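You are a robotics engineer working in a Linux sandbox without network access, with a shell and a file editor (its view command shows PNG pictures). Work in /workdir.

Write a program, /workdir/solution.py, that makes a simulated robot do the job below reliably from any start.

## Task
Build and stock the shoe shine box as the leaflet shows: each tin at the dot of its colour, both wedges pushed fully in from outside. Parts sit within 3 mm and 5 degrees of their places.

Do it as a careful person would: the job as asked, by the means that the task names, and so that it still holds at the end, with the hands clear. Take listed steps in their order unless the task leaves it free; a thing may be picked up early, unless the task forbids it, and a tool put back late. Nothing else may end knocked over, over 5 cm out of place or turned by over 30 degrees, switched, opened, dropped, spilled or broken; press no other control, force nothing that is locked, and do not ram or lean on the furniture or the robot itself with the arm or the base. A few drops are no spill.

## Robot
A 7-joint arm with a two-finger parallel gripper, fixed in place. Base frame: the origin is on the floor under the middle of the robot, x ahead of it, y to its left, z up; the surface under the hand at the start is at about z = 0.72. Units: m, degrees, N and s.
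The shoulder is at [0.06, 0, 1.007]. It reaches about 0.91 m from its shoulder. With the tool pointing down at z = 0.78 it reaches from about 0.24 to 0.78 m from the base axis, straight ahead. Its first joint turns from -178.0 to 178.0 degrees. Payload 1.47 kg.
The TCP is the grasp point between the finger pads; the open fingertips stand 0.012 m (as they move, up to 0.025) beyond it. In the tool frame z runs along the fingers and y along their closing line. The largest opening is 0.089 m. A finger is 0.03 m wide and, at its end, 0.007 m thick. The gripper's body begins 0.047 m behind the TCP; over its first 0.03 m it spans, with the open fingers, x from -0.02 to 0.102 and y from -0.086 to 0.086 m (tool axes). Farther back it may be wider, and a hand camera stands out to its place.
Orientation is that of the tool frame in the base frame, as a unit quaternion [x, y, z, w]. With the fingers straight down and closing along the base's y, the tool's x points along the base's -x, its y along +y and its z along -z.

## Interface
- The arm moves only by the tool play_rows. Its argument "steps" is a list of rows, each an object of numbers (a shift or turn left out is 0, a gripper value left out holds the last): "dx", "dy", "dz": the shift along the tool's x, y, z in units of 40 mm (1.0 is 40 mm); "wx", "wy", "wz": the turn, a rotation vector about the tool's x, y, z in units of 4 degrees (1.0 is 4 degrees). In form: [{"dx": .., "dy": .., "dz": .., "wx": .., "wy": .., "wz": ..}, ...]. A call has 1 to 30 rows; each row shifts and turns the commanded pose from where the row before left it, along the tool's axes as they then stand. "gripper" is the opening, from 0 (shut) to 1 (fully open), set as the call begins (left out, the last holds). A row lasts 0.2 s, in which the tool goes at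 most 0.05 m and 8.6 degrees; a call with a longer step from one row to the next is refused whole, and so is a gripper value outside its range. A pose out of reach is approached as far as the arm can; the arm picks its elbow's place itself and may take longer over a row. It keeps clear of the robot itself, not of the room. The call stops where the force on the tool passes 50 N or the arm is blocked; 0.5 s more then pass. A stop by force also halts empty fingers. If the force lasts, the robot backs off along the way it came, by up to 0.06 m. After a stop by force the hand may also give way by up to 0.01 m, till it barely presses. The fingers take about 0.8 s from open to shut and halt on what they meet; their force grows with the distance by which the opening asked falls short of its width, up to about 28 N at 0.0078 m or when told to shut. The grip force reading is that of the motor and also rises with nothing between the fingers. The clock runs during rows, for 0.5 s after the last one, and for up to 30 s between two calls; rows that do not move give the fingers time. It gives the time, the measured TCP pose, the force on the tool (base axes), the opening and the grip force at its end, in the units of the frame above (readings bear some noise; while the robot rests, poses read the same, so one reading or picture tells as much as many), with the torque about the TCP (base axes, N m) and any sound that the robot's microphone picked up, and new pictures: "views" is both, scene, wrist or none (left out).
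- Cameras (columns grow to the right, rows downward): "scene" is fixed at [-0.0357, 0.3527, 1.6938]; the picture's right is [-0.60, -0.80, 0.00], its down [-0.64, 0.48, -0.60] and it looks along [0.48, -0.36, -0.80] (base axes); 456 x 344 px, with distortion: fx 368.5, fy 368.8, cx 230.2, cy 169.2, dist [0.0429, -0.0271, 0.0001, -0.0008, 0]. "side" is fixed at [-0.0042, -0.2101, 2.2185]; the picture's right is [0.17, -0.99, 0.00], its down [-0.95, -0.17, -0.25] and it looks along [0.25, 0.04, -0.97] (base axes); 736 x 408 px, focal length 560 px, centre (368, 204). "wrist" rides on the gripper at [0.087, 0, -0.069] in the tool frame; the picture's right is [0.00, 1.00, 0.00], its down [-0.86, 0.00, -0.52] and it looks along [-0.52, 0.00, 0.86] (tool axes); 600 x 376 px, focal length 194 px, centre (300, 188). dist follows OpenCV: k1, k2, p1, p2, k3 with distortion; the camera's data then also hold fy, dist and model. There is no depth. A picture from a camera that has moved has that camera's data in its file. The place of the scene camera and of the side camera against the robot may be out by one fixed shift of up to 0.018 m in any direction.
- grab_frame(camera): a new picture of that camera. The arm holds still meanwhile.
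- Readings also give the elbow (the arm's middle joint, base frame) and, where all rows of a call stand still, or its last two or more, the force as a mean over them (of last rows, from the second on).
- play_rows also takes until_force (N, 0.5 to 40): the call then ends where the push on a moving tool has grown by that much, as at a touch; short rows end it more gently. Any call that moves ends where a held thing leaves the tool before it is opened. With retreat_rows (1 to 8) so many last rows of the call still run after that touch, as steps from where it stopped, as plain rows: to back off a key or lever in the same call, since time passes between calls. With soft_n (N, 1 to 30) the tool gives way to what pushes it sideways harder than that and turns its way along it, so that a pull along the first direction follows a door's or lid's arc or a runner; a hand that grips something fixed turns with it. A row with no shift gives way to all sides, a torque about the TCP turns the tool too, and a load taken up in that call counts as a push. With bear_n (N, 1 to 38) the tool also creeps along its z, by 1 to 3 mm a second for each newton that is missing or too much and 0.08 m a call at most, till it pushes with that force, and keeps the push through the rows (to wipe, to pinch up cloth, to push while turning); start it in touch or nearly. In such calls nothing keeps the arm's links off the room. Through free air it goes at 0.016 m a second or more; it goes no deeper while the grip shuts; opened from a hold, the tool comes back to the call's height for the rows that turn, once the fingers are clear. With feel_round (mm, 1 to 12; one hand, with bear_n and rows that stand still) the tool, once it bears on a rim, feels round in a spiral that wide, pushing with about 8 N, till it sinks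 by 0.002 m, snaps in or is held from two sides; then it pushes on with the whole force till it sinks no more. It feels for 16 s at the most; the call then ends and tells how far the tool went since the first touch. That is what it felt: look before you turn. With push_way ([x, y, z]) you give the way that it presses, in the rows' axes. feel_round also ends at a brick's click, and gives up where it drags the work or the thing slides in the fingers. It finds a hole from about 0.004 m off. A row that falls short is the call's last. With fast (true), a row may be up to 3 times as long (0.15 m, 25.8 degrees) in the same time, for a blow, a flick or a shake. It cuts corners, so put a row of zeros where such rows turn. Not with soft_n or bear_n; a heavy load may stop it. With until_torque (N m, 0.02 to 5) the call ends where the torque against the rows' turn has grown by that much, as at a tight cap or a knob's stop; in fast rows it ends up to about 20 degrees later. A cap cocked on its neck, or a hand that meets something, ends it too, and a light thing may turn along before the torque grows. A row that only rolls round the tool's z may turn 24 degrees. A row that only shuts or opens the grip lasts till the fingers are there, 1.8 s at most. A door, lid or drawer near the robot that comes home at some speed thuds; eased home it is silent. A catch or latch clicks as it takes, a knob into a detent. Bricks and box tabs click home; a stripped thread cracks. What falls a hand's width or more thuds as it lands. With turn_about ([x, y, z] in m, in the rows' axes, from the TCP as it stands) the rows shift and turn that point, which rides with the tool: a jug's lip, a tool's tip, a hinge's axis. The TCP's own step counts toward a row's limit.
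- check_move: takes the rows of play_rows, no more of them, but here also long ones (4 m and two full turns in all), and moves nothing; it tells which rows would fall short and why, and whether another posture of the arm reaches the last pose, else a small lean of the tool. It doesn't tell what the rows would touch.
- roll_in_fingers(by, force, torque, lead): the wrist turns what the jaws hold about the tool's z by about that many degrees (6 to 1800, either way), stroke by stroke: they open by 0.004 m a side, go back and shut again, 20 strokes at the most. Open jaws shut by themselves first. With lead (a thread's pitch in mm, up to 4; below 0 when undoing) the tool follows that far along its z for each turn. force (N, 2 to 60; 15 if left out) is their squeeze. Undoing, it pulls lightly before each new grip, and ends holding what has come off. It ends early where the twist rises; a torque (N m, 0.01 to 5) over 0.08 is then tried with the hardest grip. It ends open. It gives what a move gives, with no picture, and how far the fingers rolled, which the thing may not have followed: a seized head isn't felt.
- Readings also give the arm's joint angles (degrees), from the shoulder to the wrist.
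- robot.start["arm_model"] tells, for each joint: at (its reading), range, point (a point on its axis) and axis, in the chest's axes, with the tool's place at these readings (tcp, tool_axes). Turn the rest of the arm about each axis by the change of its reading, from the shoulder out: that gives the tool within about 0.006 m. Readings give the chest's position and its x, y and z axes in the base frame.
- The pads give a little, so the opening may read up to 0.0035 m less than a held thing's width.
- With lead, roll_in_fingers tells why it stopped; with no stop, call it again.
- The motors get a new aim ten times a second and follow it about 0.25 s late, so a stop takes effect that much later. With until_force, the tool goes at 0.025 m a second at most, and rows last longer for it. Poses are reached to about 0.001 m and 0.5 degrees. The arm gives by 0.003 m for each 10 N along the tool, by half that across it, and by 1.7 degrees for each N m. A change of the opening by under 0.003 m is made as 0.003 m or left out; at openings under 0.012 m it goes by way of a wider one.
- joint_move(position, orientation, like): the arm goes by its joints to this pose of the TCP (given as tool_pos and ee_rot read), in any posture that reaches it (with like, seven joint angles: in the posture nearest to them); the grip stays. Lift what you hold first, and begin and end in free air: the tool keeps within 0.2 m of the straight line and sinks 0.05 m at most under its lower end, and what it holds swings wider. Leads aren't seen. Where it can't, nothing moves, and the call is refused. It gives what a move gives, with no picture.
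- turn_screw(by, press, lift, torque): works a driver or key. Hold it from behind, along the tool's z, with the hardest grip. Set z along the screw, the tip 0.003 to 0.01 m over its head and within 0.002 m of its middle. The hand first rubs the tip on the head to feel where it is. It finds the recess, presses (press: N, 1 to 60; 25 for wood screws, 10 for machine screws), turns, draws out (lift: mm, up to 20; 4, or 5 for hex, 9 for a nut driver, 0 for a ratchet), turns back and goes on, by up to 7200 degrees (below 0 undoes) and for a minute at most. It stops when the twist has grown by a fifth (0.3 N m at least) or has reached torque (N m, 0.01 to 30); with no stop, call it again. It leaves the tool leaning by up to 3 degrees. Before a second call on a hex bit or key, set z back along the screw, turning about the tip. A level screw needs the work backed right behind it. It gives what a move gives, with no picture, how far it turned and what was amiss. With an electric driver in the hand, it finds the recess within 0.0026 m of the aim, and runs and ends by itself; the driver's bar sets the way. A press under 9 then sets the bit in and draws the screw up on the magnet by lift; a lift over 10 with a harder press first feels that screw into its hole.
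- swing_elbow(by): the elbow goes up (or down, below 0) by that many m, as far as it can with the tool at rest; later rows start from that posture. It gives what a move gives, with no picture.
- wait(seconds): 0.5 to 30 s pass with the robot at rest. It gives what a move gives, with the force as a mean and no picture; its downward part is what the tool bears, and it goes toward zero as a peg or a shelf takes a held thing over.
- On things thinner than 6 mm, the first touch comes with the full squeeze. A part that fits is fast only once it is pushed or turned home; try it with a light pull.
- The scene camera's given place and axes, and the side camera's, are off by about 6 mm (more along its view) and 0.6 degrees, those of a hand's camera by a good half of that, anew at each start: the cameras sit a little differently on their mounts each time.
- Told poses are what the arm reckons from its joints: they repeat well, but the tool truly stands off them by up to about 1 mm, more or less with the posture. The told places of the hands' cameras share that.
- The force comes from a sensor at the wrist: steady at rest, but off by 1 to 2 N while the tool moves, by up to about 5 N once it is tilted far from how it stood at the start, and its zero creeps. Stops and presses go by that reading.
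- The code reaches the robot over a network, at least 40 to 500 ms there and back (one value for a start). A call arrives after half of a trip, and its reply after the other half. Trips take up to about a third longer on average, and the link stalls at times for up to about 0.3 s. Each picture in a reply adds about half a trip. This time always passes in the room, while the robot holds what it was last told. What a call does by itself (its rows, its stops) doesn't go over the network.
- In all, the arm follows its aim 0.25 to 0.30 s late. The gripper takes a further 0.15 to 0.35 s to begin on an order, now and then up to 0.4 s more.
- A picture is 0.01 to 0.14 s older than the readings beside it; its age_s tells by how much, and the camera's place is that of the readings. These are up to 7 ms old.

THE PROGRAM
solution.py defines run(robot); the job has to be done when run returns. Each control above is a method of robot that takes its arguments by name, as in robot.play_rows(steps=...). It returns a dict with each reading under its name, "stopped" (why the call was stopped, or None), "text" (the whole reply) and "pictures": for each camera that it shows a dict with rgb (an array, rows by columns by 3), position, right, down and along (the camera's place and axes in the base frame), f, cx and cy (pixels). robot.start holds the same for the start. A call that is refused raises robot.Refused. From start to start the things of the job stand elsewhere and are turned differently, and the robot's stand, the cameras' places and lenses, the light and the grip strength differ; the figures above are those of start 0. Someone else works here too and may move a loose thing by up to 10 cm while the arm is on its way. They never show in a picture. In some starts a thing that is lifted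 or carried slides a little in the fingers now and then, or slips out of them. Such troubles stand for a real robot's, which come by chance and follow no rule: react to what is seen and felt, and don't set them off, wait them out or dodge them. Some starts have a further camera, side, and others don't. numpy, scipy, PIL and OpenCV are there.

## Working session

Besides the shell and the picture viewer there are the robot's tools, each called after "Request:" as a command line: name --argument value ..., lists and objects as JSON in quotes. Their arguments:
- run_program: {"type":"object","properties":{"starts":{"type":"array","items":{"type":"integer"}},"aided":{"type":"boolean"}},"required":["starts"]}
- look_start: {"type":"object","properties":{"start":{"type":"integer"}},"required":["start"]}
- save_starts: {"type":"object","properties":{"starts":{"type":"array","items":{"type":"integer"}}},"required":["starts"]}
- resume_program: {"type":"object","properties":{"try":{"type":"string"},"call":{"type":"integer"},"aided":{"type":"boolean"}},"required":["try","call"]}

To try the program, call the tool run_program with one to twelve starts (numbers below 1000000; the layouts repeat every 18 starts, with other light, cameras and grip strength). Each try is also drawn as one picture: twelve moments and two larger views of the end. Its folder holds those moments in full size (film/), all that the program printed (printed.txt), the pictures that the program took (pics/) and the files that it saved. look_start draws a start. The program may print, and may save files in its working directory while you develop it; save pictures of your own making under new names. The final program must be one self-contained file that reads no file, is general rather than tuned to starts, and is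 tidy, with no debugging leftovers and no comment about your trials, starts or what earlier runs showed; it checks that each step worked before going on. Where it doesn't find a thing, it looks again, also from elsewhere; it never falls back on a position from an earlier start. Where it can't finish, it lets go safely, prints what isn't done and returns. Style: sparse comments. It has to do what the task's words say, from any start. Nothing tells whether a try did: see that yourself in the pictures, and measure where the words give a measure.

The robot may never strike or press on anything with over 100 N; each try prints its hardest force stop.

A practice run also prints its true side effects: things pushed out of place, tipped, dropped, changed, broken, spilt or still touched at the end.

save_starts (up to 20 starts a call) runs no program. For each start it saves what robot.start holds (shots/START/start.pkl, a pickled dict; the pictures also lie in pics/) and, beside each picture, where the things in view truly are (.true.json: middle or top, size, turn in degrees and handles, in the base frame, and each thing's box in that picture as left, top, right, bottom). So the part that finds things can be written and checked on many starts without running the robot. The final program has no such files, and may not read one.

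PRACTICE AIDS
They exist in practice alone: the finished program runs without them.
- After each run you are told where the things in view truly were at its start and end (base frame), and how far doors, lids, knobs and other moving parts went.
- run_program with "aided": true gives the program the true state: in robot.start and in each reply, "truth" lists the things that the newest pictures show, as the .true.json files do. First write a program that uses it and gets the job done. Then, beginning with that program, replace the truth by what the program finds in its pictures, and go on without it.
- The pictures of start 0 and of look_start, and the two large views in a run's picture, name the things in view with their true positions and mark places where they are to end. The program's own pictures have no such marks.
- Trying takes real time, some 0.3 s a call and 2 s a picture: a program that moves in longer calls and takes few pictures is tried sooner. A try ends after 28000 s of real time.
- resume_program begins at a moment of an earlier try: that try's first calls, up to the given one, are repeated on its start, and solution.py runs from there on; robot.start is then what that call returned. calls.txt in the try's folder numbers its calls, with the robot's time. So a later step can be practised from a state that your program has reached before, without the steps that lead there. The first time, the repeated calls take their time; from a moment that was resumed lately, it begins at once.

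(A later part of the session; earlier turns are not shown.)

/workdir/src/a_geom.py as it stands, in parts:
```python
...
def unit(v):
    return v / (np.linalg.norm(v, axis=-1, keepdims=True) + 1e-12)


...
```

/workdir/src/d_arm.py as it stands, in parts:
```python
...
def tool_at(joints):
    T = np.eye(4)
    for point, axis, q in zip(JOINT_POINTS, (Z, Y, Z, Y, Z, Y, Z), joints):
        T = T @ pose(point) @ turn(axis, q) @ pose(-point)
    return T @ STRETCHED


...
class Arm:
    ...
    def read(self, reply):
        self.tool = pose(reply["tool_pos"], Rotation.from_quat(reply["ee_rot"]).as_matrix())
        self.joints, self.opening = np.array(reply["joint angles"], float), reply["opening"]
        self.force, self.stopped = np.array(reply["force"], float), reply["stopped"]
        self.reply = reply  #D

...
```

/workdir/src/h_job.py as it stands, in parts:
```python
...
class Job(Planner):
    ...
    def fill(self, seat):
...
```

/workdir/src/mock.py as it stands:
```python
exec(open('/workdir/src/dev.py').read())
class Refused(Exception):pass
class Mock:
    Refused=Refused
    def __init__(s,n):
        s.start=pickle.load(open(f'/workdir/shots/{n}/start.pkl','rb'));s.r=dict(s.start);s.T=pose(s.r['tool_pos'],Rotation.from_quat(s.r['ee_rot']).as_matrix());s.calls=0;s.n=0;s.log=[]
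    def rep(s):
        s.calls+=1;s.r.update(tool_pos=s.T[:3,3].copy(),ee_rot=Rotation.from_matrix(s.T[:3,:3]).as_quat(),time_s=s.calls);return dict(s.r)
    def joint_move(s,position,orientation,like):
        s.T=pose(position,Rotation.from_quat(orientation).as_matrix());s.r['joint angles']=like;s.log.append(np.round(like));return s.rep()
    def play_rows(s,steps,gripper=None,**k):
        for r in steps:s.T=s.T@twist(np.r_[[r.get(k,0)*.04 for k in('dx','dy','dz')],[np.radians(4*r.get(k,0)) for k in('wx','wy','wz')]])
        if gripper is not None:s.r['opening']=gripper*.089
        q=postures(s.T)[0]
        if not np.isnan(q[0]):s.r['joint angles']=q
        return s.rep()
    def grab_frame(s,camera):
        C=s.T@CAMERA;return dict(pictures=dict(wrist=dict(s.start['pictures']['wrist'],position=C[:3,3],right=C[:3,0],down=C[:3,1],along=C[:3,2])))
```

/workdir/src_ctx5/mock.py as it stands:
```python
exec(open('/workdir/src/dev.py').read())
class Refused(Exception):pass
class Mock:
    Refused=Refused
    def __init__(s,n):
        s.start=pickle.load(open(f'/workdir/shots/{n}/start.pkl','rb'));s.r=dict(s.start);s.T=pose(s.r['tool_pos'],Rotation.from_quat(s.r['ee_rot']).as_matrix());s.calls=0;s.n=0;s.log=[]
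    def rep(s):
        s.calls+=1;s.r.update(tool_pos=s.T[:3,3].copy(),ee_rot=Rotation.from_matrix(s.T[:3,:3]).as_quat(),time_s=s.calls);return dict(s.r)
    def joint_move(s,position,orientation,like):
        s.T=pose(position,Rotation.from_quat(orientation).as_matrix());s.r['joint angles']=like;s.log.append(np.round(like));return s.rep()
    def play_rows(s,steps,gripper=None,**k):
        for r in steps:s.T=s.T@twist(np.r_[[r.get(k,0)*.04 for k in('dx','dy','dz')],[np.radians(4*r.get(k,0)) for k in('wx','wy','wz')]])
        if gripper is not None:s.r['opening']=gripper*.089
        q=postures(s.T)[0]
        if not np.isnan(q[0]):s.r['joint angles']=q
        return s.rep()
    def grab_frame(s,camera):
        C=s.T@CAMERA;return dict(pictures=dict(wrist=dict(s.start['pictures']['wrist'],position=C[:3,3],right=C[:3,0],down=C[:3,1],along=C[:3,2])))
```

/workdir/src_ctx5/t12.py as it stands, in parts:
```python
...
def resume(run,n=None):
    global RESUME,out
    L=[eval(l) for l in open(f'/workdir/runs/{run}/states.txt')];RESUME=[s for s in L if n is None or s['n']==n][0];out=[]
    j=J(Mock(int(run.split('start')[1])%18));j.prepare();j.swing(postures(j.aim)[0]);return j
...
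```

```bash
cd /workdir; cat src/h_job.py; cat src/build.py src/dev.py src/h.py src/x_drop.py
```

```text
# ---------------------------------------------------------------- the job

class Seat:
    """Where one of some like parts belongs: at a pose in the anchor's frame, reached along way over the length run.

    push is the force with which it is pressed home.
    """

    def __init__(self, choices, anchor, place, yaw, run, push, way=-Z):
        self.name, self.choices, self.anchor, self.part, self.put_off = choices[0].name, choices, anchor, None, 0
        self.local, self.run, self.push, self.local_way = pose(MM * np.array(place)) @ turn(Z, yaw), run * MM, push, way

    @property
    def T(self):
        return self.anchor.part.T @ self.local

    @property
    def way(self):
        return self.anchor.part.T[:3, :3] @ self.local_way

    @property
    def sideways(self):
        return not self.local_way[2]

    def holds(self, T):
        distance, degrees = apart(T, self.T, self.part.shape.centre)
        return distance < 0.0026 and degrees < 4.5


def spiral(count, along, across):
    """Offsets that fill an ellipse from its middle outward."""
    return [pose(np.sqrt(k) * (np.cos(2.4 * k) * along + np.sin(2.4 * k) * across)) for k in range(count)]


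class Job(Planner):
    HOVER = 0.008

    def __init__(self, robot):
        super().__init__(robot)
        self.steps, self.origin = [], None

    def prepare(self):
        tins = {c: Part(f"{c} tin", kind) for c, kind in TIN_KINDS.items()}
        brushes = {c: Part(f"{c} brush", BRUSH_KINDS[c]) for c in ("red", "beige", "black")}
        bar, footrest, dauber = Part("top bar", BAR_KIND), Part("footrest", FOOTREST_KIND), Part("dauber", DAUBER_KIND)
        slats, panels, bottles, wedges = ([Part(name, kind), Part(name, kind)] for name, kind in (
            ("slat", SLAT_KIND), ("end panel", PANEL_KIND), ("bottle", BOTTLE_KIND), ("wedge", WEDGE_KIND)))
        dots = self.survey([bar, *slats, *panels, footrest, Part("bowl", BOWL_KIND), *brushes.values(), *bottles,
                            *list(tins.values())[::-1], dauber, *wedges])
        base = Seat([self.plate], None, (0, 0, 0), 0, 0, 0)
        base.part = self.plate
        ends = [Seat(panels, base, (0, y, -DEPTH), yaw, DEPTH, 12) for y, yaw in ((SPAN, 0), (-SPAN, 180))]
        top = Seat([bar], base, (0, 0, 119 - DEPTH), 90, 36, 8)
        self.steps = [
            [Seat([tins[c]], base, (x, y, 28 - DEPTH), 0, DEPTH, 10) for c, (x, y) in zip(dots, TIN_SLOTS)],
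            [Seat([brushes[c]], base, (x, y, -DEPTH), 90, DEPTH, 5) for c, (x, y) in POCKETS.items()]
            + [Seat(bottles, base, (x, y, -DEPTH), 0, DEPTH, 12) for x, y in BOTTLE_HOLES]
            + [Seat([dauber], base, (*DAUBER_HOLE, -DEPTH), 0, DEPTH, 6)],
            ends,
            [Seat(slats, base, (x, 0, 36 - DEPTH), 90, 34, 8) for x in (72, -72)],
            [top],
            [Seat(wedges, end, (0, -1.3, 131), -90, 31, 6, -Y) for end in ends],
            [Seat([footrest], top, (0, 0, 12), 180, 10, 8)]]
        self.dots = dots  #D
        for s, i in zip(sum(self.steps, []), RESUME['seats'] if RESUME else []): s.part = i and self.parts[i]  #D

    def confirm(self, part, views):
        """Takes a new look at the part that is to be picked, and refines its pose."""
        views.append(self.look())
        merit, T = self.judge(part, part.T, views[-1:], (3, 3, 0.5, 1, 1, 3))
        log('  confirm', round(merit, 2), show(inv(part.T) @ T))  #D
        if merit < 0.17 or apart(T, part.T, part.shape.centre)[0] > 0.004:
            part.lose()
            raise Trouble(f"the {part.name} is not where it was")
        part.T = self.judge(part, T, views, (1, 1, 0.3, 0.3, 0.3, 1), (3, 2, 2))[1]

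    def take(self, part, grip):
        spin, tool, width, slack = grip
        back, views = spin @ tool @ shift(z=-Site.BACK), []
        log('take', part.name, 'grip', show(tool), 'tilt', round(angle((part.T @ spin @ tool)[:3, 2], -Z)), 't', self.reply['time_s'])  #D
        self.grip(width + PLAY)
        self.travel(self.over(part.T @ back))
        self.confirm(part, views)
        known = self.standing()
        self.recheck(views, part.centre, 0.18)
        if self.standing() != known:
            raise Trouble(f"something near the {part.name} has moved")
        self.creep(part.T @ back)
        self.confirm(part, views)
        self.creep(part.T @ spin @ tool, 0.0025)
        self.grip(0)
        if not width - slack < self.opening < width + 0.004:
            log('  gripped', self.opening, self.force)  #D
            self.grip(width + PLAY)
            self.slide(part.T @ back)
            part.lose()
            raise Trouble(f"the fingers missed the {part.name}")
        off = inv(self.tool) @ part.T @ spin @ tool
        self.held, self.width, self.origin = part, width, (part.T, spin)
        self.hold = twist(np.r_[off[:3, 3] * (1, 0, 1), rotvec(off) * (0, 1, 0)]) @ inv(tool)
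        if not self.slide(shift(z=0.015) @ self.aim, 0.005, until_force=15):
            self.release(PLAY)
            part.lose()
            raise Trouble(f"the {part.name} is caught")
        self.rise()

    def gauge(self, view, doubt=1):
        """Looks whether the held part has slid out along the fingers or turned in them, and how it sits now."""
        part, tool = self.held, view.hand.T
        loose = (0.5 * doubt, 0.3, 0.7, 0.15, 0.5 * doubt ** 2, 0.15)
        fits = [self.judge(part, tool @ shift(z=slid) @ self.hold, [view], loose, (3 * doubt, 3, 2), tool[:3, :3])
                for slid in (0, 0.003, 0.006, 0.009, 0.012)]
        merit, T = max(fits, key=lambda c: c[0])
        log('  gauge', np.array([f[0] for f in fits]), show(inv(tool) @ (T if merit > fits[0][0] + 0.1 else fits[0][1]) @ inv(self.hold)), 'SLID' * int(merit > fits[0][0] + 0.1))  #D
        dump(self, 'gauge', part, tool @ self.hold, view)  #D
        self.hold = inv(tool) @ (T if merit > fits[0][0] + 0.1 else fits[0][1])

    def locate(self, anchor, views, doubt=1):
        """Refines the pose of a part that others go onto. A panel may lean."""
        lean = 0.5 if anchor.kind is PANEL_KIND else 0.05
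        loose = doubt * np.array((0.7, 0.7, 0.3, lean, 0.05, 0.15))
        merit, T = self.judge(anchor, anchor.T, views, loose, (4 * doubt, 4, 2.5, 2))
        log('  anchor', round(merit, 2), show(inv(anchor.T) @ T))  #D
        if merit > self.LIKELY:
            anchor.T = T

    def sight(self, seat, doubt=1):
        view = self.look()
        self.gauge(view, doubt)
        self.locate(seat.anchor.part, [view], doubt)

    def back_off(self):
        self.slide(self.aim @ shift(z=-Site.BACK), 0.01)
        self.rise()

    def release(self, play):
        part = self.held
        part.T, self.held = self.tool @ self.hold, None
        self.grip(self.width + play)
        self.back_off()

    def put_down(self, T, spin):
        part = self.held
        self.travel(self.over(T @ spin @ inv(self.hold)))
        self.gauge(self.look())
        tool = T @ spin @ inv(self.hold)
        self.slide(shift(z=0.015) @ tool, until_force=6)
        self.slide(shift(z=-0.008) @ tool, 0.002, until_force=3)
        log('  put down', show(inv(T @ spin) @ self.tool @ self.hold))  #D
        self.release(PLAY)
        merit, part.T = self.judge(part, T, [self.look()], (5, 5, 1, 4, 4, 6), (10, 6, 4, 2.5, 2))
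        log('  lies', round(merit, 2), show(inv(T) @ part.T))  #D
        if merit < self.SURE:
            part.lose()

    def short_of(self, tool, way):
        return (tool - self.tool)[:3, 3] @ way

    def press(self, seat, home):
        """Lowers the held part into its seat. While it lands on the rim, it is tried again a little aside.

        A part that has slid unseen reaches the bottom up to 7 mm early.
        """
        across = unit((seat.T[:3, 1] if abs(home[2, 1]) > 0.7 else home[:3, 1]) * (1, 1, 0))
        for aside in spiral(20, 0.85 * MM * np.cross(across, Z), 0.45 * MM * across):
            above, below = (shift(z=z) @ aside @ home for z in (seat.run + self.HOVER, -0.008))
            self.slide(above)
            self.slide(below, 0.0015, until_force=4)
            log('  peck', 1e3 * (self.tool - home)[:3, 3], '' if self.stopped else 'free', end='')  #D
            if self.stopped and self.short_of(home, -Z) < 0.88 * seat.run:
                self.slide(below, 0.001, until_force=seat.push)
                log(' push', 1e3 * (self.tool - home)[:3, 3], end='')  #D
            log('')  #D
            if self.short_of(home, -Z) < 0.007:
                return True
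            self.slide(shift(z=above[2, 3] - self.aim[2, 3]) @ self.aim, 0.006)
        return False

    def shove(self, seat, home, past):
        """Pushes a wedge up to its head. That makes the panel sway, so the hand then eases back with it."""
        self.slide(pose(past * seat.way) @ home, 0.0015, until_force=seat.push)
        log('  shove', 1e3 * (self.tool - home)[:3, 3] @ seat.T[:3, :3], self.stopped is not None, self.force @ seat.T[:3, :3])  #D
        return self.short_of(home, seat.way) < 0.002 and self.slide(home, 0.0006)

    def drive(self, seat, home):
        """Feels for the top bar with the held wedge, and slides it along that into the panel."""
        outside = pose(-seat.run * seat.way)
        if not self.slide(shift(z=-0.008) @ outside @ home, 0.001, until_force=3):
            log('  touch', 1e3 * (self.tool - home)[2, 3])  #D
            home = shift(z=self.tool[2, 3] - home[2, 3] + 0.0005) @ home
        for aside in (0, 1.5, -1.5):
            beside = pose(aside * MM * np.cross(seat.way, Z)) @ home
            self.slide(outside @ beside, 0.004)
            if self.shove(seat, beside, 0.002):
                return True
            self.slide(outside @ beside, 0.002)
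        self.slide(shift(z=self.HOVER) @ self.aim)
        return False

    def insert(self, seat, spin):
        def home():
            return seat.T @ spin @ inv(self.hold)

        def hover():
            return pose(self.HOVER * Z - seat.run * seat.way) @ home()

        part = self.held
        self.travel(self.over(hover()))
        self.sight(seat)
        self.slide(shift(z=self.aim[2, 3] - hover()[2, 3]) @ hover())
        self.creep(hover(), 0.007)
        for doubt in (1, 3):
            self.sight(seat, doubt)
            if (self.drive if seat.sideways else self.press)(seat, home()):
                self.release(LET_GO)
                part.T, part.seated, seat.part = seat.T, True, part
                return self.review([seat])
        raise Trouble(f"the {seat.name} does not go in")

    def nudge(self, seat, past):
        """Pushes a wedge that stands out with the shut fingertips."""
        homes = [seat.T @ shift(WEDGE.bounds[0, 0] - 0.0155, 0, 0.005 + finger_reach(0)) @ turn(Z, yaw) @ DOWN for yaw in (0, 180)]
        home = homes[np.argmin(np.nan_to_num(np.abs(postures(homes)[:, 6]), nan=np.inf))]
        outside = pose(-seat.run * seat.way) @ home
        self.grip(0)
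        self.travel(self.over(outside))
        self.creep(outside)
        self.shove(seat, home, past)
        self.slide(pose(-0.01 * seat.way) @ self.aim, 0.002)
        self.rise()

    def find_at(self, seat, views):
        """The pose that the views show for the part in a seat, and how well."""
        part = seat.part
        if seat.sideways:
            self.locate(seat.anchor.part, views)
        kept = self.judge(part, seat.T, views, (0.7, 0.7, 0.7, 0.5, 0.5, 0.5), (3, 2.5, 2))
        best = max((self.judge(part, pose(-out * seat.way) @ seat.T, views, (2, 2, 2, 3, 3, 3), (5, 3, 2))
                    for out in np.arange(0, seat.run, 0.004)), key=lambda c: c[0])
        log('  review', part.name, len(views), round(kept[0], 2), show(inv(seat.T) @ kept[1]), round(best[0], 2), show(inv(seat.T) @ best[1]))  #D
        dump(self, 'seated', part, seat.T, views[-1])  #D
        return best if best[0] > kept[0] + 0.12 else kept

    def inspect(self, seat, views):
        merit, T = self.find_at(seat, views)
        if merit < self.SURE or not seat.holds(T):
            views += self.look_at(apply(seat.T, seat.part.shape.centre), 0.2, heading(self.frame[:3, 0]) + np.array([-60, 60]))
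            merit, T = self.find_at(seat, views)
        return merit, T

    def review(self, seats):
        """Checks by sight that the parts sit in these seats. Those that don't count as loose again."""
        views = [self.look()]
        for seat in seats:
            part, (merit, T) = seat.part, self.inspect(seat, views)
            for past in (0.003, 0.006, 0.012) if seat.sideways else ():
                if merit > self.LIKELY and (seat.T - T)[:3, 3] @ seat.way > 0.0012:
                    self.nudge(seat, past)
                    views = [self.look()]
                    merit, T = self.inspect(seat, views)
            if merit < 0.27 or not seat.holds(T):
                part.T, part.seated, seat.part = T, False, None
                if merit < self.SURE:
                    part.lose()
                raise Trouble(f"the {seat.name} does not sit in its place")

    def relocate(self, part, move):
        self.take(part, move.grip)
        self.put_down(move.stop, move.spin)
        self.regain()

    def fill(self, seat):
        loose = [part for part in seat.choices if not part.seated]
        part = min(loose, key=lambda p: np.inf if p.T is None else np.linalg.norm(p.centre - seat.T[:3, 3]) + (not p.upright))
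        for attempt in range(6):
            if part.T is None:
                self.look_for(part)
            if part.T is None:
                raise Trouble(f"the {part.name} was not found")
            move = self.plan(part, Site(self, part, seat.T, seat.way, seat.run + 0.004, LET_GO))
            if not move and seat.put_off and not attempt:
                move = self.plan_rescue(part)
                log('rescue', part.name, bool(move))  #D
            if not move:
                break
            if move.stop is None:
                self.take(part, move.grip)
                return self.insert(seat, move.spin)
            self.relocate(part, move)
        seat.put_off += 1
        raise Trouble(f"no grip gets the {part.name} to its place")

    def make_way(self, step):
        """Moves aside the parts of later steps that this one would shut in."""
        ghosts = [Body(seat.name, seat.choices[0].shape, seat.T) for seat in step]
        later = self.steps[self.steps.index(step) + 1:]
        for part in self.standing():
            near = part.T is not None and any(part.gap(ghost, 0.1) < 0.1 for ghost in ghosts)
            if near and not part.seated and any(part in seat.choices for seats in later for seat in seats):
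                move = self.plan_aside(part, ghosts)
                if move:
                    self.relocate(part, move)

    def withdraw(self):
        """Lifts the hand clear, and puts what it holds back."""
        try:
            self.slide(shift(z=0.01) @ self.aim, 0.005)
            self.rise()
            if self.held:
                self.put_down(*self.origin)
        except Trouble:
            if self.held:
                self.slide(shift(z=-0.25) @ self.aim, 0.004, until_force=3)
                part = self.held
                self.release(PLAY)
                part.lose()

    def advance(self, step):
        """Fills the step's open seats; one that could not be filled waits for the others."""
        self.regain()
        if not any(seat.part for seat in step):
            self.make_way(step)
        for seat in sorted(step, key=lambda seat: seat.put_off):
            if seat.part is None:
                keep(self)  #D
                self.fill(seat)
                self.regain()
        keep(self)  #D
        if step[0].sideways and not self.steps[-1][0].part:
            self.nudge(step[0], 0.0008)  # pushing in the second wedge eases the first
        if len(step) > 1:
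            self.look_at(np.mean([seat.part.centre for seat in step], axis=0), 0.25, [heading(self.frame[:3, 0])])
            self.review(step)

    def complete(self, step):
        for tries_left in range(6 + len(step), -1, -1):
            try:
                return self.advance(step)
            except Trouble as trouble:
                log("TROUBLE", trouble, self.reply["time_s"], self.robot.n, self.stopped, self.force)  #D
                self.withdraw()
                keep(self)  #D
                if not tries_left:
                    raise
                print(f"Trying again: {trouble}.")

    def build(self):
        for step in self.steps:
            if all(seat.part for seat in step): continue  #D
            self.complete(step)
        self.complete(self.steps[-2])  # the footrest may have shaken the wedges


def run(robot):
    robot = Counted(robot)  #D
    job = Job(robot)
    try:
        job.prepare()
        job.build()
        print("The box is built and stocked.")
    except (Trouble, robot.Refused) as trouble:
        missing = [seat.name for step in job.steps for seat in step if seat.part is None]
        print(f"Stopped: {trouble}. Not fitted: {', '.join(missing) or 'nothing' if job.steps else 'everything'}.")
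    log('time', job.reply['time_s'], 'cpu', round(time.process_time()))  #D
import sys,glob
final='final' in sys.argv
s=''.join(open(f).read() for f in sorted(glob.glob('/workdir/src/[a-h]_*.py')))
args=[a for a in sys.argv[1:] if a!='final']
if args and args[0]=='resume':
    st=[l for l in open(f'/workdir/runs/{args[1]}/states.txt') if l.startswith("{'n': %s,"%args[2])][0].strip()
    s=s.replace('RESUME = None','RESUME = '+st);args=args[3:]
for f in args: s+='\n\n'+open('/workdir/src/'+f).read()
if final: s=''.join(l for l in s.splitlines(True) if not l.rstrip().endswith('#D'))
compile(s,'solution.py','exec');open('/workdir/solution.py','w').write(s);print(len(s.splitlines()),'lines')
import sys,json,glob,os,pickle
sys.path.insert(0,'/workdir/src')
for f in sorted(glob.glob('/workdir/src/[a-h]_*.py')): exec(compile(open(f).read(),f,'exec'))
from util import loadpic,ORG
dump=lambda *a:None
log=print
np.set_printoptions(precision=3,suppress=True,linewidth=170)
CAMT=pose((.0865,0,-.0701),np.array([[0,1,0],[-.8558,0,-.5173],[-.5173,0,.8558]]).T)
def loadview(path,opening=.089):
    c=loadpic(path);T=pose(c['position'],np.c_[c['right'],c['down'],c['along']]);v=View(c,opening);v.path=path;return v
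def draw(v,bodies,s=3,pad=12,others=(),size=None,gamma=.75,full=False):
    im=cv2.resize((255*(v.rgb[...,::-1]/255)**gamma).astype('u1'),None,fx=s,fy=s,interpolation=cv2.INTER_CUBIC);allp=[]
    for b in bodies:
        _,px,_=v.outline(b.shape,b.T,others);allp.append(px)
        for p in px:cv2.circle(im,tuple(int(k) for k in np.round(((p+.5)*s-.5)*4)),4,(255,0,255),-1,cv2.LINE_AA,2)
    allp=np.vstack(allp)
    if full or not len(allp):out=im
    else:
        lo=np.maximum((allp.min(0)-pad)*s,0).astype(int);hi=((allp.max(0)+pad)*s).astype(int);out=im[lo[1]:hi[1],lo[0]:hi[0]]
    out=out[::-1,::-1]
    if size:
        k=min(size[0]/out.shape[1],size[1]/out.shape[0]);out=cv2.resize(out,None,fx=k,fy=k,interpolation=cv2.INTER_AREA)[:size[1],:size[0]]
        out=np.pad(out,((0,size[1]-out.shape[0]),(0,size[0]-out.shape[1]),(0,0)))
    return np.ascontiguousarray(out)
def sheet(ims,cols,out='/workdir/v/m.png'):
    ims=list(ims)
    while len(ims)%cols:ims.append(ims[0]*0)
    cv2.imwrite(out,np.vstack([np.hstack(ims[i:i+cols]) for i in range(0,len(ims),cols)]))

def surveys(): return sorted(glob.glob('/workdir/runs/00[78]_start*'),key=lambda d:int(d.split('start')[-1])%18)
def layout(d): return int(d.rstrip('/').split('start')[-1])%18
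def load_run(d): return [loadview(p) for p in sorted(glob.glob(d+'/pics/*wrist.png'))]
def truth(n):
    seen={}
    for f in glob.glob(f'/workdir/shots/{n}/pics/*.true.json'):
        for t in json.load(open(f))['things']: seen[(t['name'],tuple(np.round(t['centre'],2)))]=t
    return list(seen.values())
keep=lambda *a:None
# helpers for offline replays
s_=open('/workdir/src/t12.py').read();exec(s_[:s_.index("if __name__")])
def calls(run):return {int(l.split()[0]):l.split()[3] for l in open(f'/workdir/runs/{run}/calls.txt') if l.split()[0].isdigit()}
def views(run,a,b,opening=.089):
    g=[n for n,c in calls(run).items() if c=='grab_frame'];P=sorted(glob.glob(f'/workdir/runs/{run}/pics/*wrist.png'),key=lambda p:int(os.path.basename(p).split('_')[0]));P=P[len(P)-len(g):]
    return [loadview(p,opening) for n,p in zip(g,P) if a<=n<=b]
def part(j,name,k=0):return [p for p in j.parts if p.name==name and not p.seated][k]
def drops(prefix):
    "(run, state after the slip, name, last place in frame)"
    for d in sorted(glob.glob(f'/workdir/runs/{prefix}*')):
        L=open(d+'/log.txt').read().splitlines();at=None
        for i,l in enumerate(L):
            if l.startswith('LETGO'):at=np.array(l[l.index('[')+1:-1].split(),float)*MM
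            if l.startswith('TROUBLE') and 'slipped' in l and at is not None:
                yield os.path.basename(d),int([x for x in L[i:] if x.startswith('state')][0].split()[1]),l[12:l.index(' slipped')],at;at=None
# practice only: lets go of some parts in mid-carry, to exercise the recovery
import traceback
ODDS = {"tin": .2, "brush": .3, "bottle": .25, "dauber": .5, "panel": .25, "slat": .25, "bar": .4, "wedge": .3, "footrest": .5}
class Job(Job):
    rng, dropped = None, []
    def travel(self, goal):
        self.rng = self.rng or np.random.default_rng(int(self.robot.start['pictures']['wrist']['rgb'].sum()))
        p = self.held
        if p and p not in self.dropped and np.linalg.norm((goal - self.tool)[:3, 3]) > .08:
            self.dropped.append(p)
            if self.rng.random() < ODDS[p.name.split()[-1]]:
                stop = self.route(goal)[0]
                mid = self.joints + self.rng.uniform(.1, .8) * (stop - self.joints)
                self.swing(mid)
                way = unit((tool_at(stop) - self.tool)[:3, 3]) @ self.aim[:3, :3] * .012 / .04
                log('LETGO', p.name, (apply(inv(self.frame) @ self.tool @ self.hold, p.shape.centre) * 1e3).round())
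                self.read(self.robot.play_rows(steps=[dict(zip(('dx', 'dy', 'dz'), way.tolist()))] * 3, gripper=(self.width + .012) / FULL_OPENING))
                self.aim = self.tool
                self.grip(0)
                self.check()
        super().travel(goal)
    def complete(self, step):
        try: super().complete(step)
        except Trouble as e:
            log('STEPFAILED', e)
            if step[0].name in ('end panel', 'top bar'): raise
```

```bash
cd /workdir; grep -h "refused" runs/017*/log.txt | cut -c1-330 | head -20; for s in 79 82 83; do grep -n -i "refus" runs/017_start$s/calls.txt | head -4 | cut -c1-400; done; cat src/t12.py; cat src/t18.py
```

```text
TROUBLE a move was refused: it found no way there; nothing moved 172.3 81 None [-0.9 -0.4  0.3]
TROUBLE a move was refused: it found no way there; nothing moved 176.8 85 None [-0.9 -0.1  0.4]
TROUBLE a move was refused: it found no way there; nothing moved 181.3 89 None [-1.3 -0.7  0.3]
TROUBLE a move was refused: it found no way there; nothing moved 185.6 93 None [-1.5 -0.5  0.4]
TROUBLE a move was refused: it found no way there; nothing moved 706.5 412 None [ 1.3  1.  -1. ]
TROUBLE a move was refused: it found no way there; nothing moved 737.9 433 None [ 2.1  0.9 -1.2]
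TROUBLE a move was refused: it found no way there; nothing moved 808.1 472 None [ 1.9  1.4 -1.1]
TROUBLE a move was refused: it found no way there; nothing moved 373.9 207 None [-0.5 -0.3 -0.3]
# offline: restore a state of a run and plan on from there on the mock: t12.py run n
exec(open('/workdir/src/mock.py').read())
src=open('/workdir/src/t9.py').read();exec(src[src.index('class J(Job)'):src.index('verbose=')]);del J.survey
def resume(run,n=None):
    global RESUME,out
    L=[eval(l) for l in open(f'/workdir/runs/{run}/states.txt')];RESUME=[s for s in L if n is None or s['n']==n][0];out=[]
    j=J(Mock(int(run.split('start')[1])%18));j.prepare();j.swing(postures(j.aim)[0]);return j
def rel(j,T):return show(inv(j.frame)@T)
if __name__=='__main__':
    j=resume(sys.argv[1],int(sys.argv[2]) if len(sys.argv)>2 else None)
    try:j.build()
    except Trouble as e:print('STOPPED',e)
    print('; '.join(out))
import sys,glob,re
for d in sorted(sum([glob.glob('/workdir/runs/%s*'%a) for a in sys.argv[1:]],[])):
    out=[];last=None
    for l in open(d+'/log.txt'):
        w=l.split()
        if not w:continue
        if w[0]=='LETGO':o='\n  DROP '+' '.join(w[1:])
        elif w[0]=='sought':o='?'+l[7:].strip() if 'False' in l else 'F '+re.sub(r'(-?\d+)\.\d(?=[ )])',r'\1',l[7:].strip())
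        elif w[0]=='TROUBLE':o='T:'+re.split(r' \d+\.\d',l[8:])[0].replace('the ','').replace(' out of fingers','')[:34]
        elif w[0]=='state':st=w[1];continue
        elif w[0] in('rescue','STEPFAILED'):o=l.strip()[:28]
        elif w[0]=='put':o='put'
        else:continue
        if o.startswith('T:'):o+='@'+st
        k=re.sub(r'[@\d.]','',o)
        if k in [re.sub(r'[@\d.]','',x) for x in out[-4:]] and not o.startswith('F'):continue
        out.append(o)
    print(d[-7:],' | '.join(out))
```

```bash
cd /workdir; export OMP_NUM_THREADS=1 OPENBLAS_NUM_THREADS=1; grep -n -B6 "refused" runs/017_start79/log.txt | head -30 | cut -c1-200; grep -n -B4 "refused" runs/017_start82/log.txt | head -24| cut -c1-200; grep -n -B5 "refused" runs/017_start83/log.txt | head -12| cut -c1-200; sed -n 76,84p runs/017_start79/calls.txt | cut -c1-300; cat src/mock.py; cat src/t9.py
```

```text
21-  confirm 0.44 (-0.2 0.0 -1.2 -0.1 0.1 -0.0)
22-  gauge [0.31 0.32 0.46 0.29 0.27] (0.2 0.0 6.1 0.0 -0.0 -0.0) SLID
23-  put down (-0.7 0.0 4.0 0.0 -0.1 -0.0)
24-  lies 0.55 (-0.1 5.9 -0.3 -5.4 -0.0 3.3)
25-plan black tin [0, 1] 2.39 effort 0 2
26-take black tin grip (-0.0 0.0 25.0 180.0 -0.0 0.0) tilt 5 t 170.1
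27:TROUBLE a move was refused: it found no way there; nothing moved 172.3 81 None [-0.9 -0.4  0.3]
28-state 83 175.5
29-state 83 175.5
30-plan black tin [0, 1] 2.39 effort 0 2
31-take black tin grip (-0.0 0.0 25.0 180.0 -0.0 0.0) tilt 5 t 175.5
32:TROUBLE a move was refused: it found no way there; nothing moved 176.8 85 None [-0.9 -0.1  0.4]
33-state 87 179.9
34-state 87 179.9
35-plan black tin [0, 1] 2.39 effort 0 2
36-take black tin grip (-0.0 0.0 25.0 180.0 -0.0 0.0) tilt 5 t 179.9
37:TROUBLE a move was refused: it found no way there; nothing moved 181.3 89 None [-1.3 -0.7  0.3]
38-state 91 184.3
39-state 91 184.3
40-plan black tin [0, 1] 2.39 effort 0 2
41-take black tin grip (-0.0 0.0 25.0 180.0 -0.0 0.0) tilt 5 t 184.3
42:TROUBLE a move was refused: it found no way there; nothing moved 185.6 93 None [-1.5 -0.5  0.4]
178-plan beige brush [0, 1] 6.63 effort 0 2
179-take beige brush grip (29.5 0.0 46.9 173.9 0.0 -46.6) tilt 30 t 684.8
180-  confirm 0.64 (0.3 0.0 -0.1 0.1 -0.3 -0.3)
181-  confirm 0.5 (-0.8 -0.0 -0.3 0.1 -0.2 0.5)
182:TROUBLE a move was refused: it found no way there; nothing moved 706.5 412 None [ 1.3  1.  -1. ]
--
188-plan beige brush [0, 1] 6.92 effort 0 2
189-take beige brush grip (24.4 0.0 49.9 173.9 0.0 -46.6) tilt 32 t 722.4
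190-  confirm 0.69 (-0.7 -0.1 -0.1 0.0 -0.1 -0.2)
191-  confirm 0.54 (0.4 -0.1 -0.2 0.1 0.3 -0.1)
192:TROUBLE a move was refused: it found no way there; nothing moved 737.9 433 None [ 2.1  0.9 -1.2]
--
206-plan beige brush [0, 31, 1] 22.28 effort 1875 92
207-take beige brush grip (54.6 -16.8 17.5 -87.8 -23.5 23.5) tilt 31 t 779.2
208-  confirm 0.33 (0.9 0.1 -0.9 -0.1 0.8 0.1)
209-  confirm 0.5 (-0.3 -0.1 0.3 0.0 -1.5 -0.2)
210:TROUBLE a move was refused: it found no way there; nothing moved 808.1 472 None [ 1.9  1.4 -1.1]
77-  lies 0.67 (0.9 -1.0 -3.3 -2.8 -4.0 -0.7)
78-plan black brush [0, 1] 7.75 effort 0 2
79-take black brush grip (-2.5 0.0 46.4 0.0 135.0 0.0) tilt 41 t 353.6
80-  confirm 0.77 (0.0 0.3 -1.4 -2.4 -0.5 0.9)
81-  confirm 0.74 (0.2 -0.6 -0.0 -0.5 -0.3 0.2)
82:TROUBLE a move was refused: it found no way there; nothing moved 373.9 207 None [-0.5 -0.3 -0.3]
76 166.2 s play_rows
77 167.9 s play_rows
78 170.1 s play_rows
79 170.4 s grab_frame
80 172.3 s play_rows
81 174.4 s play_rows
82 175.5 s play_rows
83 176.8 s play_rows
84 178.8 s play_rows
exec(open('/workdir/src/dev.py').read())
class Refused(Exception):pass
class Mock:
    Refused=Refused
    def __init__(s,n):
        s.start=pickle.load(open(f'/workdir/shots/{n}/start.pkl','rb'));s.r=dict(s.start);s.T=pose(s.r['tool_pos'],Rotation.from_quat(s.r['ee_rot']).as_matrix());s.calls=0;s.n=0;s.log=[]
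    def rep(s):
        s.calls+=1;s.r.update(tool_pos=s.T[:3,3].copy(),ee_rot=Rotation.from_matrix(s.T[:3,:3]).as_quat(),time_s=s.calls);return dict(s.r)
    def joint_move(s,position,orientation,like):
        s.T=pose(position,Rotation.from_quat(orientation).as_matrix());s.r['joint angles']=like;s.log.append(np.round(like));return s.rep()
    def play_rows(s,steps,gripper=None,**k):
        for r in steps:s.T=s.T@twist(np.r_[[r.get(k,0)*.04 for k in('dx','dy','dz')],[np.radians(4*r.get(k,0)) for k in('wx','wy','wz')]])
        if gripper is not None:s.r['opening']=gripper*.089
        q=postures(s.T)[0]
        if not np.isnan(q[0]):s.r['joint angles']=q
        return s.rep()
    def grab_frame(s,camera):
        C=s.T@CAMERA;return dict(pictures=dict(wrist=dict(s.start['pictures']['wrist'],position=C[:3,3],right=C[:3,0],down=C[:3,1],along=C[:3,2])))
# offline: find parts from survey pictures, then plan the whole job on the mock robot
exec(open('/workdir/src/mock.py').read())
C=pickle.load(open('v/cal.pkl','rb'));D={layout(d):d for d in surveys()}
class J(Job):
    def survey(s,parts):
        s.settle(P,STRAYS);s.cradles=[Body('cradle',BAR_RESTS,s.frame)];s.parts=[s.plate]+parts
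        f=f'v/parts{n}.pkl'
        if not os.path.exists(f):
            sc=Scan(V,s.frame,*s.REGION,s.ground)
            for p in parts:s.find(p,sc,s.LIKELY)
            tr=truth(n);print('found',[(p.name[:7],round(p.merit,2),-1 if p.T is None else round(1e3*min([np.linalg.norm(p.centre-np.array(x['centre'])-[0,0,P[2,3]-.751]) for x in tr if all(w in x['name'] for w in p.name.split())] or [0]))) for p in parts],s.read_dots(V[:4]))
            pickle.dump([p.T for p in parts],open(f,'wb'))
        for p,T in zip(parts,pickle.load(open(f,'rb'))):
            p.T=T
            if p.kind.cradle:s.cradles.append(Body('cradle',p.kind.cradle,T))
        return list(TINS)
    def take(s,part,grip):
        spin,G,w,_=grip
        s.grip(w+PLAY);s.travel(s.over(part.T@spin@G@shift(z=-.04)));s.grip(w);s.held,s.hold,s.width=part,inv(G),w
        s.slide(part.T@spin@G);s.o=f'{part.name} tilt {angle(s.tool[:3,2],-Z):.0f} w{w*1e3:.0f}';s.rise()
    def put_down(s,T,spin,seat=None):
        t=T@spin@inv(s.hold);s.travel(s.over(pose(-seat.way*seat.run)@t if seat else t));s.slide(t);p=s.held
        out.append(s.o+f' -> {angle(s.tool[:3,2],-Z):.0f}'+('' if seat else ' STOP'));s.release(PLAY);p.T=T
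        if seat:p.seated,seat.part=True,p
    def insert(s,seat,spin):s.put_down(seat.T,spin,seat)
    def withdraw(s):s.held=None
    def nudge(s,*a):pass
    def regain(s):pass
    def review(s,*a):pass
verbose='-v' in sys.argv
for n in map(int,[a for a in sys.argv[1:] if a!='-v']):
    V=load_run(D[n])[3:];P,View.mount=C[n];t=time.time();out=[]
    View.pine=np.median(np.vstack([v.sample(v.linear,v.project(apply(P,PLATE.skin[PLATE.normal[:,2]>.9]))[None])[0] for v in V[:4]]),0)
    log=(lambda *a,**k:print(*a)) if verbose else (lambda *a,**k:None)
    j=J(Mock(n));j.prepare()
    try:j.build()
    except Trouble as e:print('STOPPED',e)
    print(n,round(time.time()-t),'s',j.robot.calls,'calls:','; '.join(o for o in out if verbose or 'STOP' in o or int(o.split('tilt ')[1].split()[0])>20),flush=True)
```

```bash
cd /workdir; export OMP_NUM_THREADS=1 OPENBLAS_NUM_THREADS=1; cat > src/t14.py <<'E'
exec(open('/workdir/src/h.py').read())
log=lambda *a,**k:None
for run,n,name in (('017_start79',83,'black tin'),('017_start82',None,'beige brush'),('017_start83',None,'black brush')):
    L=[eval(l) for l in open(f'/workdir/runs/{run}/states.txt')]
    if n is None:n=[s['n'] for s in L if s['n']>{'017_start82':412,'017_start83':207}[run]][0]
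    j=resume(run,n);j.robot.log.clear();q0=j.joints
    seat=[s for t in j.steps for s in t if s.name==name][0]
    j.fill(seat)
    Q=[q0]+j.robot.log
    print(run)
    for a,b in zip(Q,Q[1:]):
        W=np.array([tool_at(q)[:3,3] for q in np.linspace(a,b,21)]);d=unit(W[-1]-W[0]);off=np.linalg.norm(np.cross(W-W[0],d),axis=1).max()
        print(np.round(a),np.round(b),'off %.3f sink %.3f'%(off,min(W[0,2],W[-1,2])-W[:,2].min()))
E
python src/t14.py
```

```text
017_start79
[117.  14.   0. 142. -97.  71. 140.] [116.   2.   0. 144. -94.  70. 129.] off 0.001 sink 0.000
[116.   2.   0. 144. -94.  70. 129.] [ 88.   4.   0. 119.  -4.  54. -48.] off 0.067 sink 0.035
[ 88.   4.   0. 119.  -4.  54. -48.] [ 88.  10.   0. 124.  -5.  42. -47.] off 0.002 sink 0.000
[ 88.  10.   0. 124.  -5.  42. -47.] [ 87.   6.   0. 120.  -5.  50. -48.] off 0.001 sink 0.000
[ 87.   6.   0. 120.  -5.  50. -48.] [57. 27.  0. 94.  0. 59. 12.] off 0.022 sink 0.000
017_start82
[  2.  50.   0.  70.  28.  37. 127.] [  2.  51.   0.  69.  29.  37. 127.] off 0.000 sink 0.000
[  2.  51.   0.  69.  29.  37. 127.] [  2.  51.   0.  50.  21.  54. 138.] off 0.006 sink 0.000
[  2.  51.   0.  50.  21.  54. 138.] [ 54.   0.   0. 117. -32.  70. -68.] off 0.083 sink 0.001
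[ 54.   0.   0. 117. -32.  70. -68.] [ 53.   5.   0. 123. -34.  61. -63.] off 0.002 sink 0.000
017_start83
[-46.   2.   0. 141. -66.  41. 121.] [-44. -11.  -0. 138. -52.  51. 103.] off 0.005 sink 0.000
[-44. -11.  -0. 138. -52.  51. 103.] [-10.  -1.   0. 124. -26.  55.  64.] off 0.027 sink 0.000
[-10.  -1.   0. 124. -26.  55.  64.] [ 24.  10.   0. 111.   0.  59.  24.] off 0.031 sink 0.000
[ 24.  10.   0. 111.   0.  59.  24.] [ 34. -16.  -0. 140.   0.  57.  35.] off 0.010 sink 0.000
[ 34. -16.  -0. 140.   0.  57.  35.] [  0. -31.  -0. 151.   0.  60.   0.] off 0.017 sink 0.000
[  0. -31.  -0. 151.   0.  60.   0.] [  0.   2.   0. 121.  -0.  57.   0.] off 0.012 sink 0.000
[  0.   2.   0. 121.  -0.  57.   0.] [-27.  12.   0. 108.   0.  60. -27.] off 0.015 sink 0.000
[-27.  12.   0. 108.   0.  60. -27.] [-38. -13.  -0. 137.   0.  56. -38.] off 0.010 sink 0.000
[-38. -13.  -0. 137.   0.  56. -38.] [-55.  14.   0. 105.   0.  61. -55.] off 0.015 sink 0.000
[-55.  14.   0. 105.   0.  61. -55.] [-43.  36.   0.  72.  -0.  72. -43.] off 0.010 sink 0.000
[-43.  36.   0.  72.  -0.  72. -43.] [-53.  49.   0.  55.   0.  64. -53.] off 0.006 sink 0.000
[-53.  49.   0.  55.   0.  64. -53.] [-64.  53.   0.  44.   0.  83. -64.] off 0.005 sink 0.000
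[-64.  53.   0.  44.   0.  83. -64.] [-18.  34.   0.  71.   0.  75. -17.] off 0.058 sink 0.000
[-18.  34.   0.  71.   0.  75. -17.] [28. 15.  0. 99.  0. 66. 29.] off 0.053 sink 0.000
[28. 15.  0. 99.  0. 66. 29.] [ 28.  22.   0. 107.   0.  51.  29.] off 0.003 sink 0.000
[ 28.  22.   0. 107.   0.  51.  29.] [ 28.  16.   0. 100.   0.  64.  29.] off 0.002 sink 0.000
[ 28.  16.   0. 100.   0.  64.  29.] [ -8. -23.  -0. 143.  -0.  60.  82.] off 0.041 sink 0.000
[ -8. -23.  -0. 143.  -0.  60.  82.] [ -8. -16.  -0. 150.  -0.  46.  82.] off 0.002 sink 0.000
```

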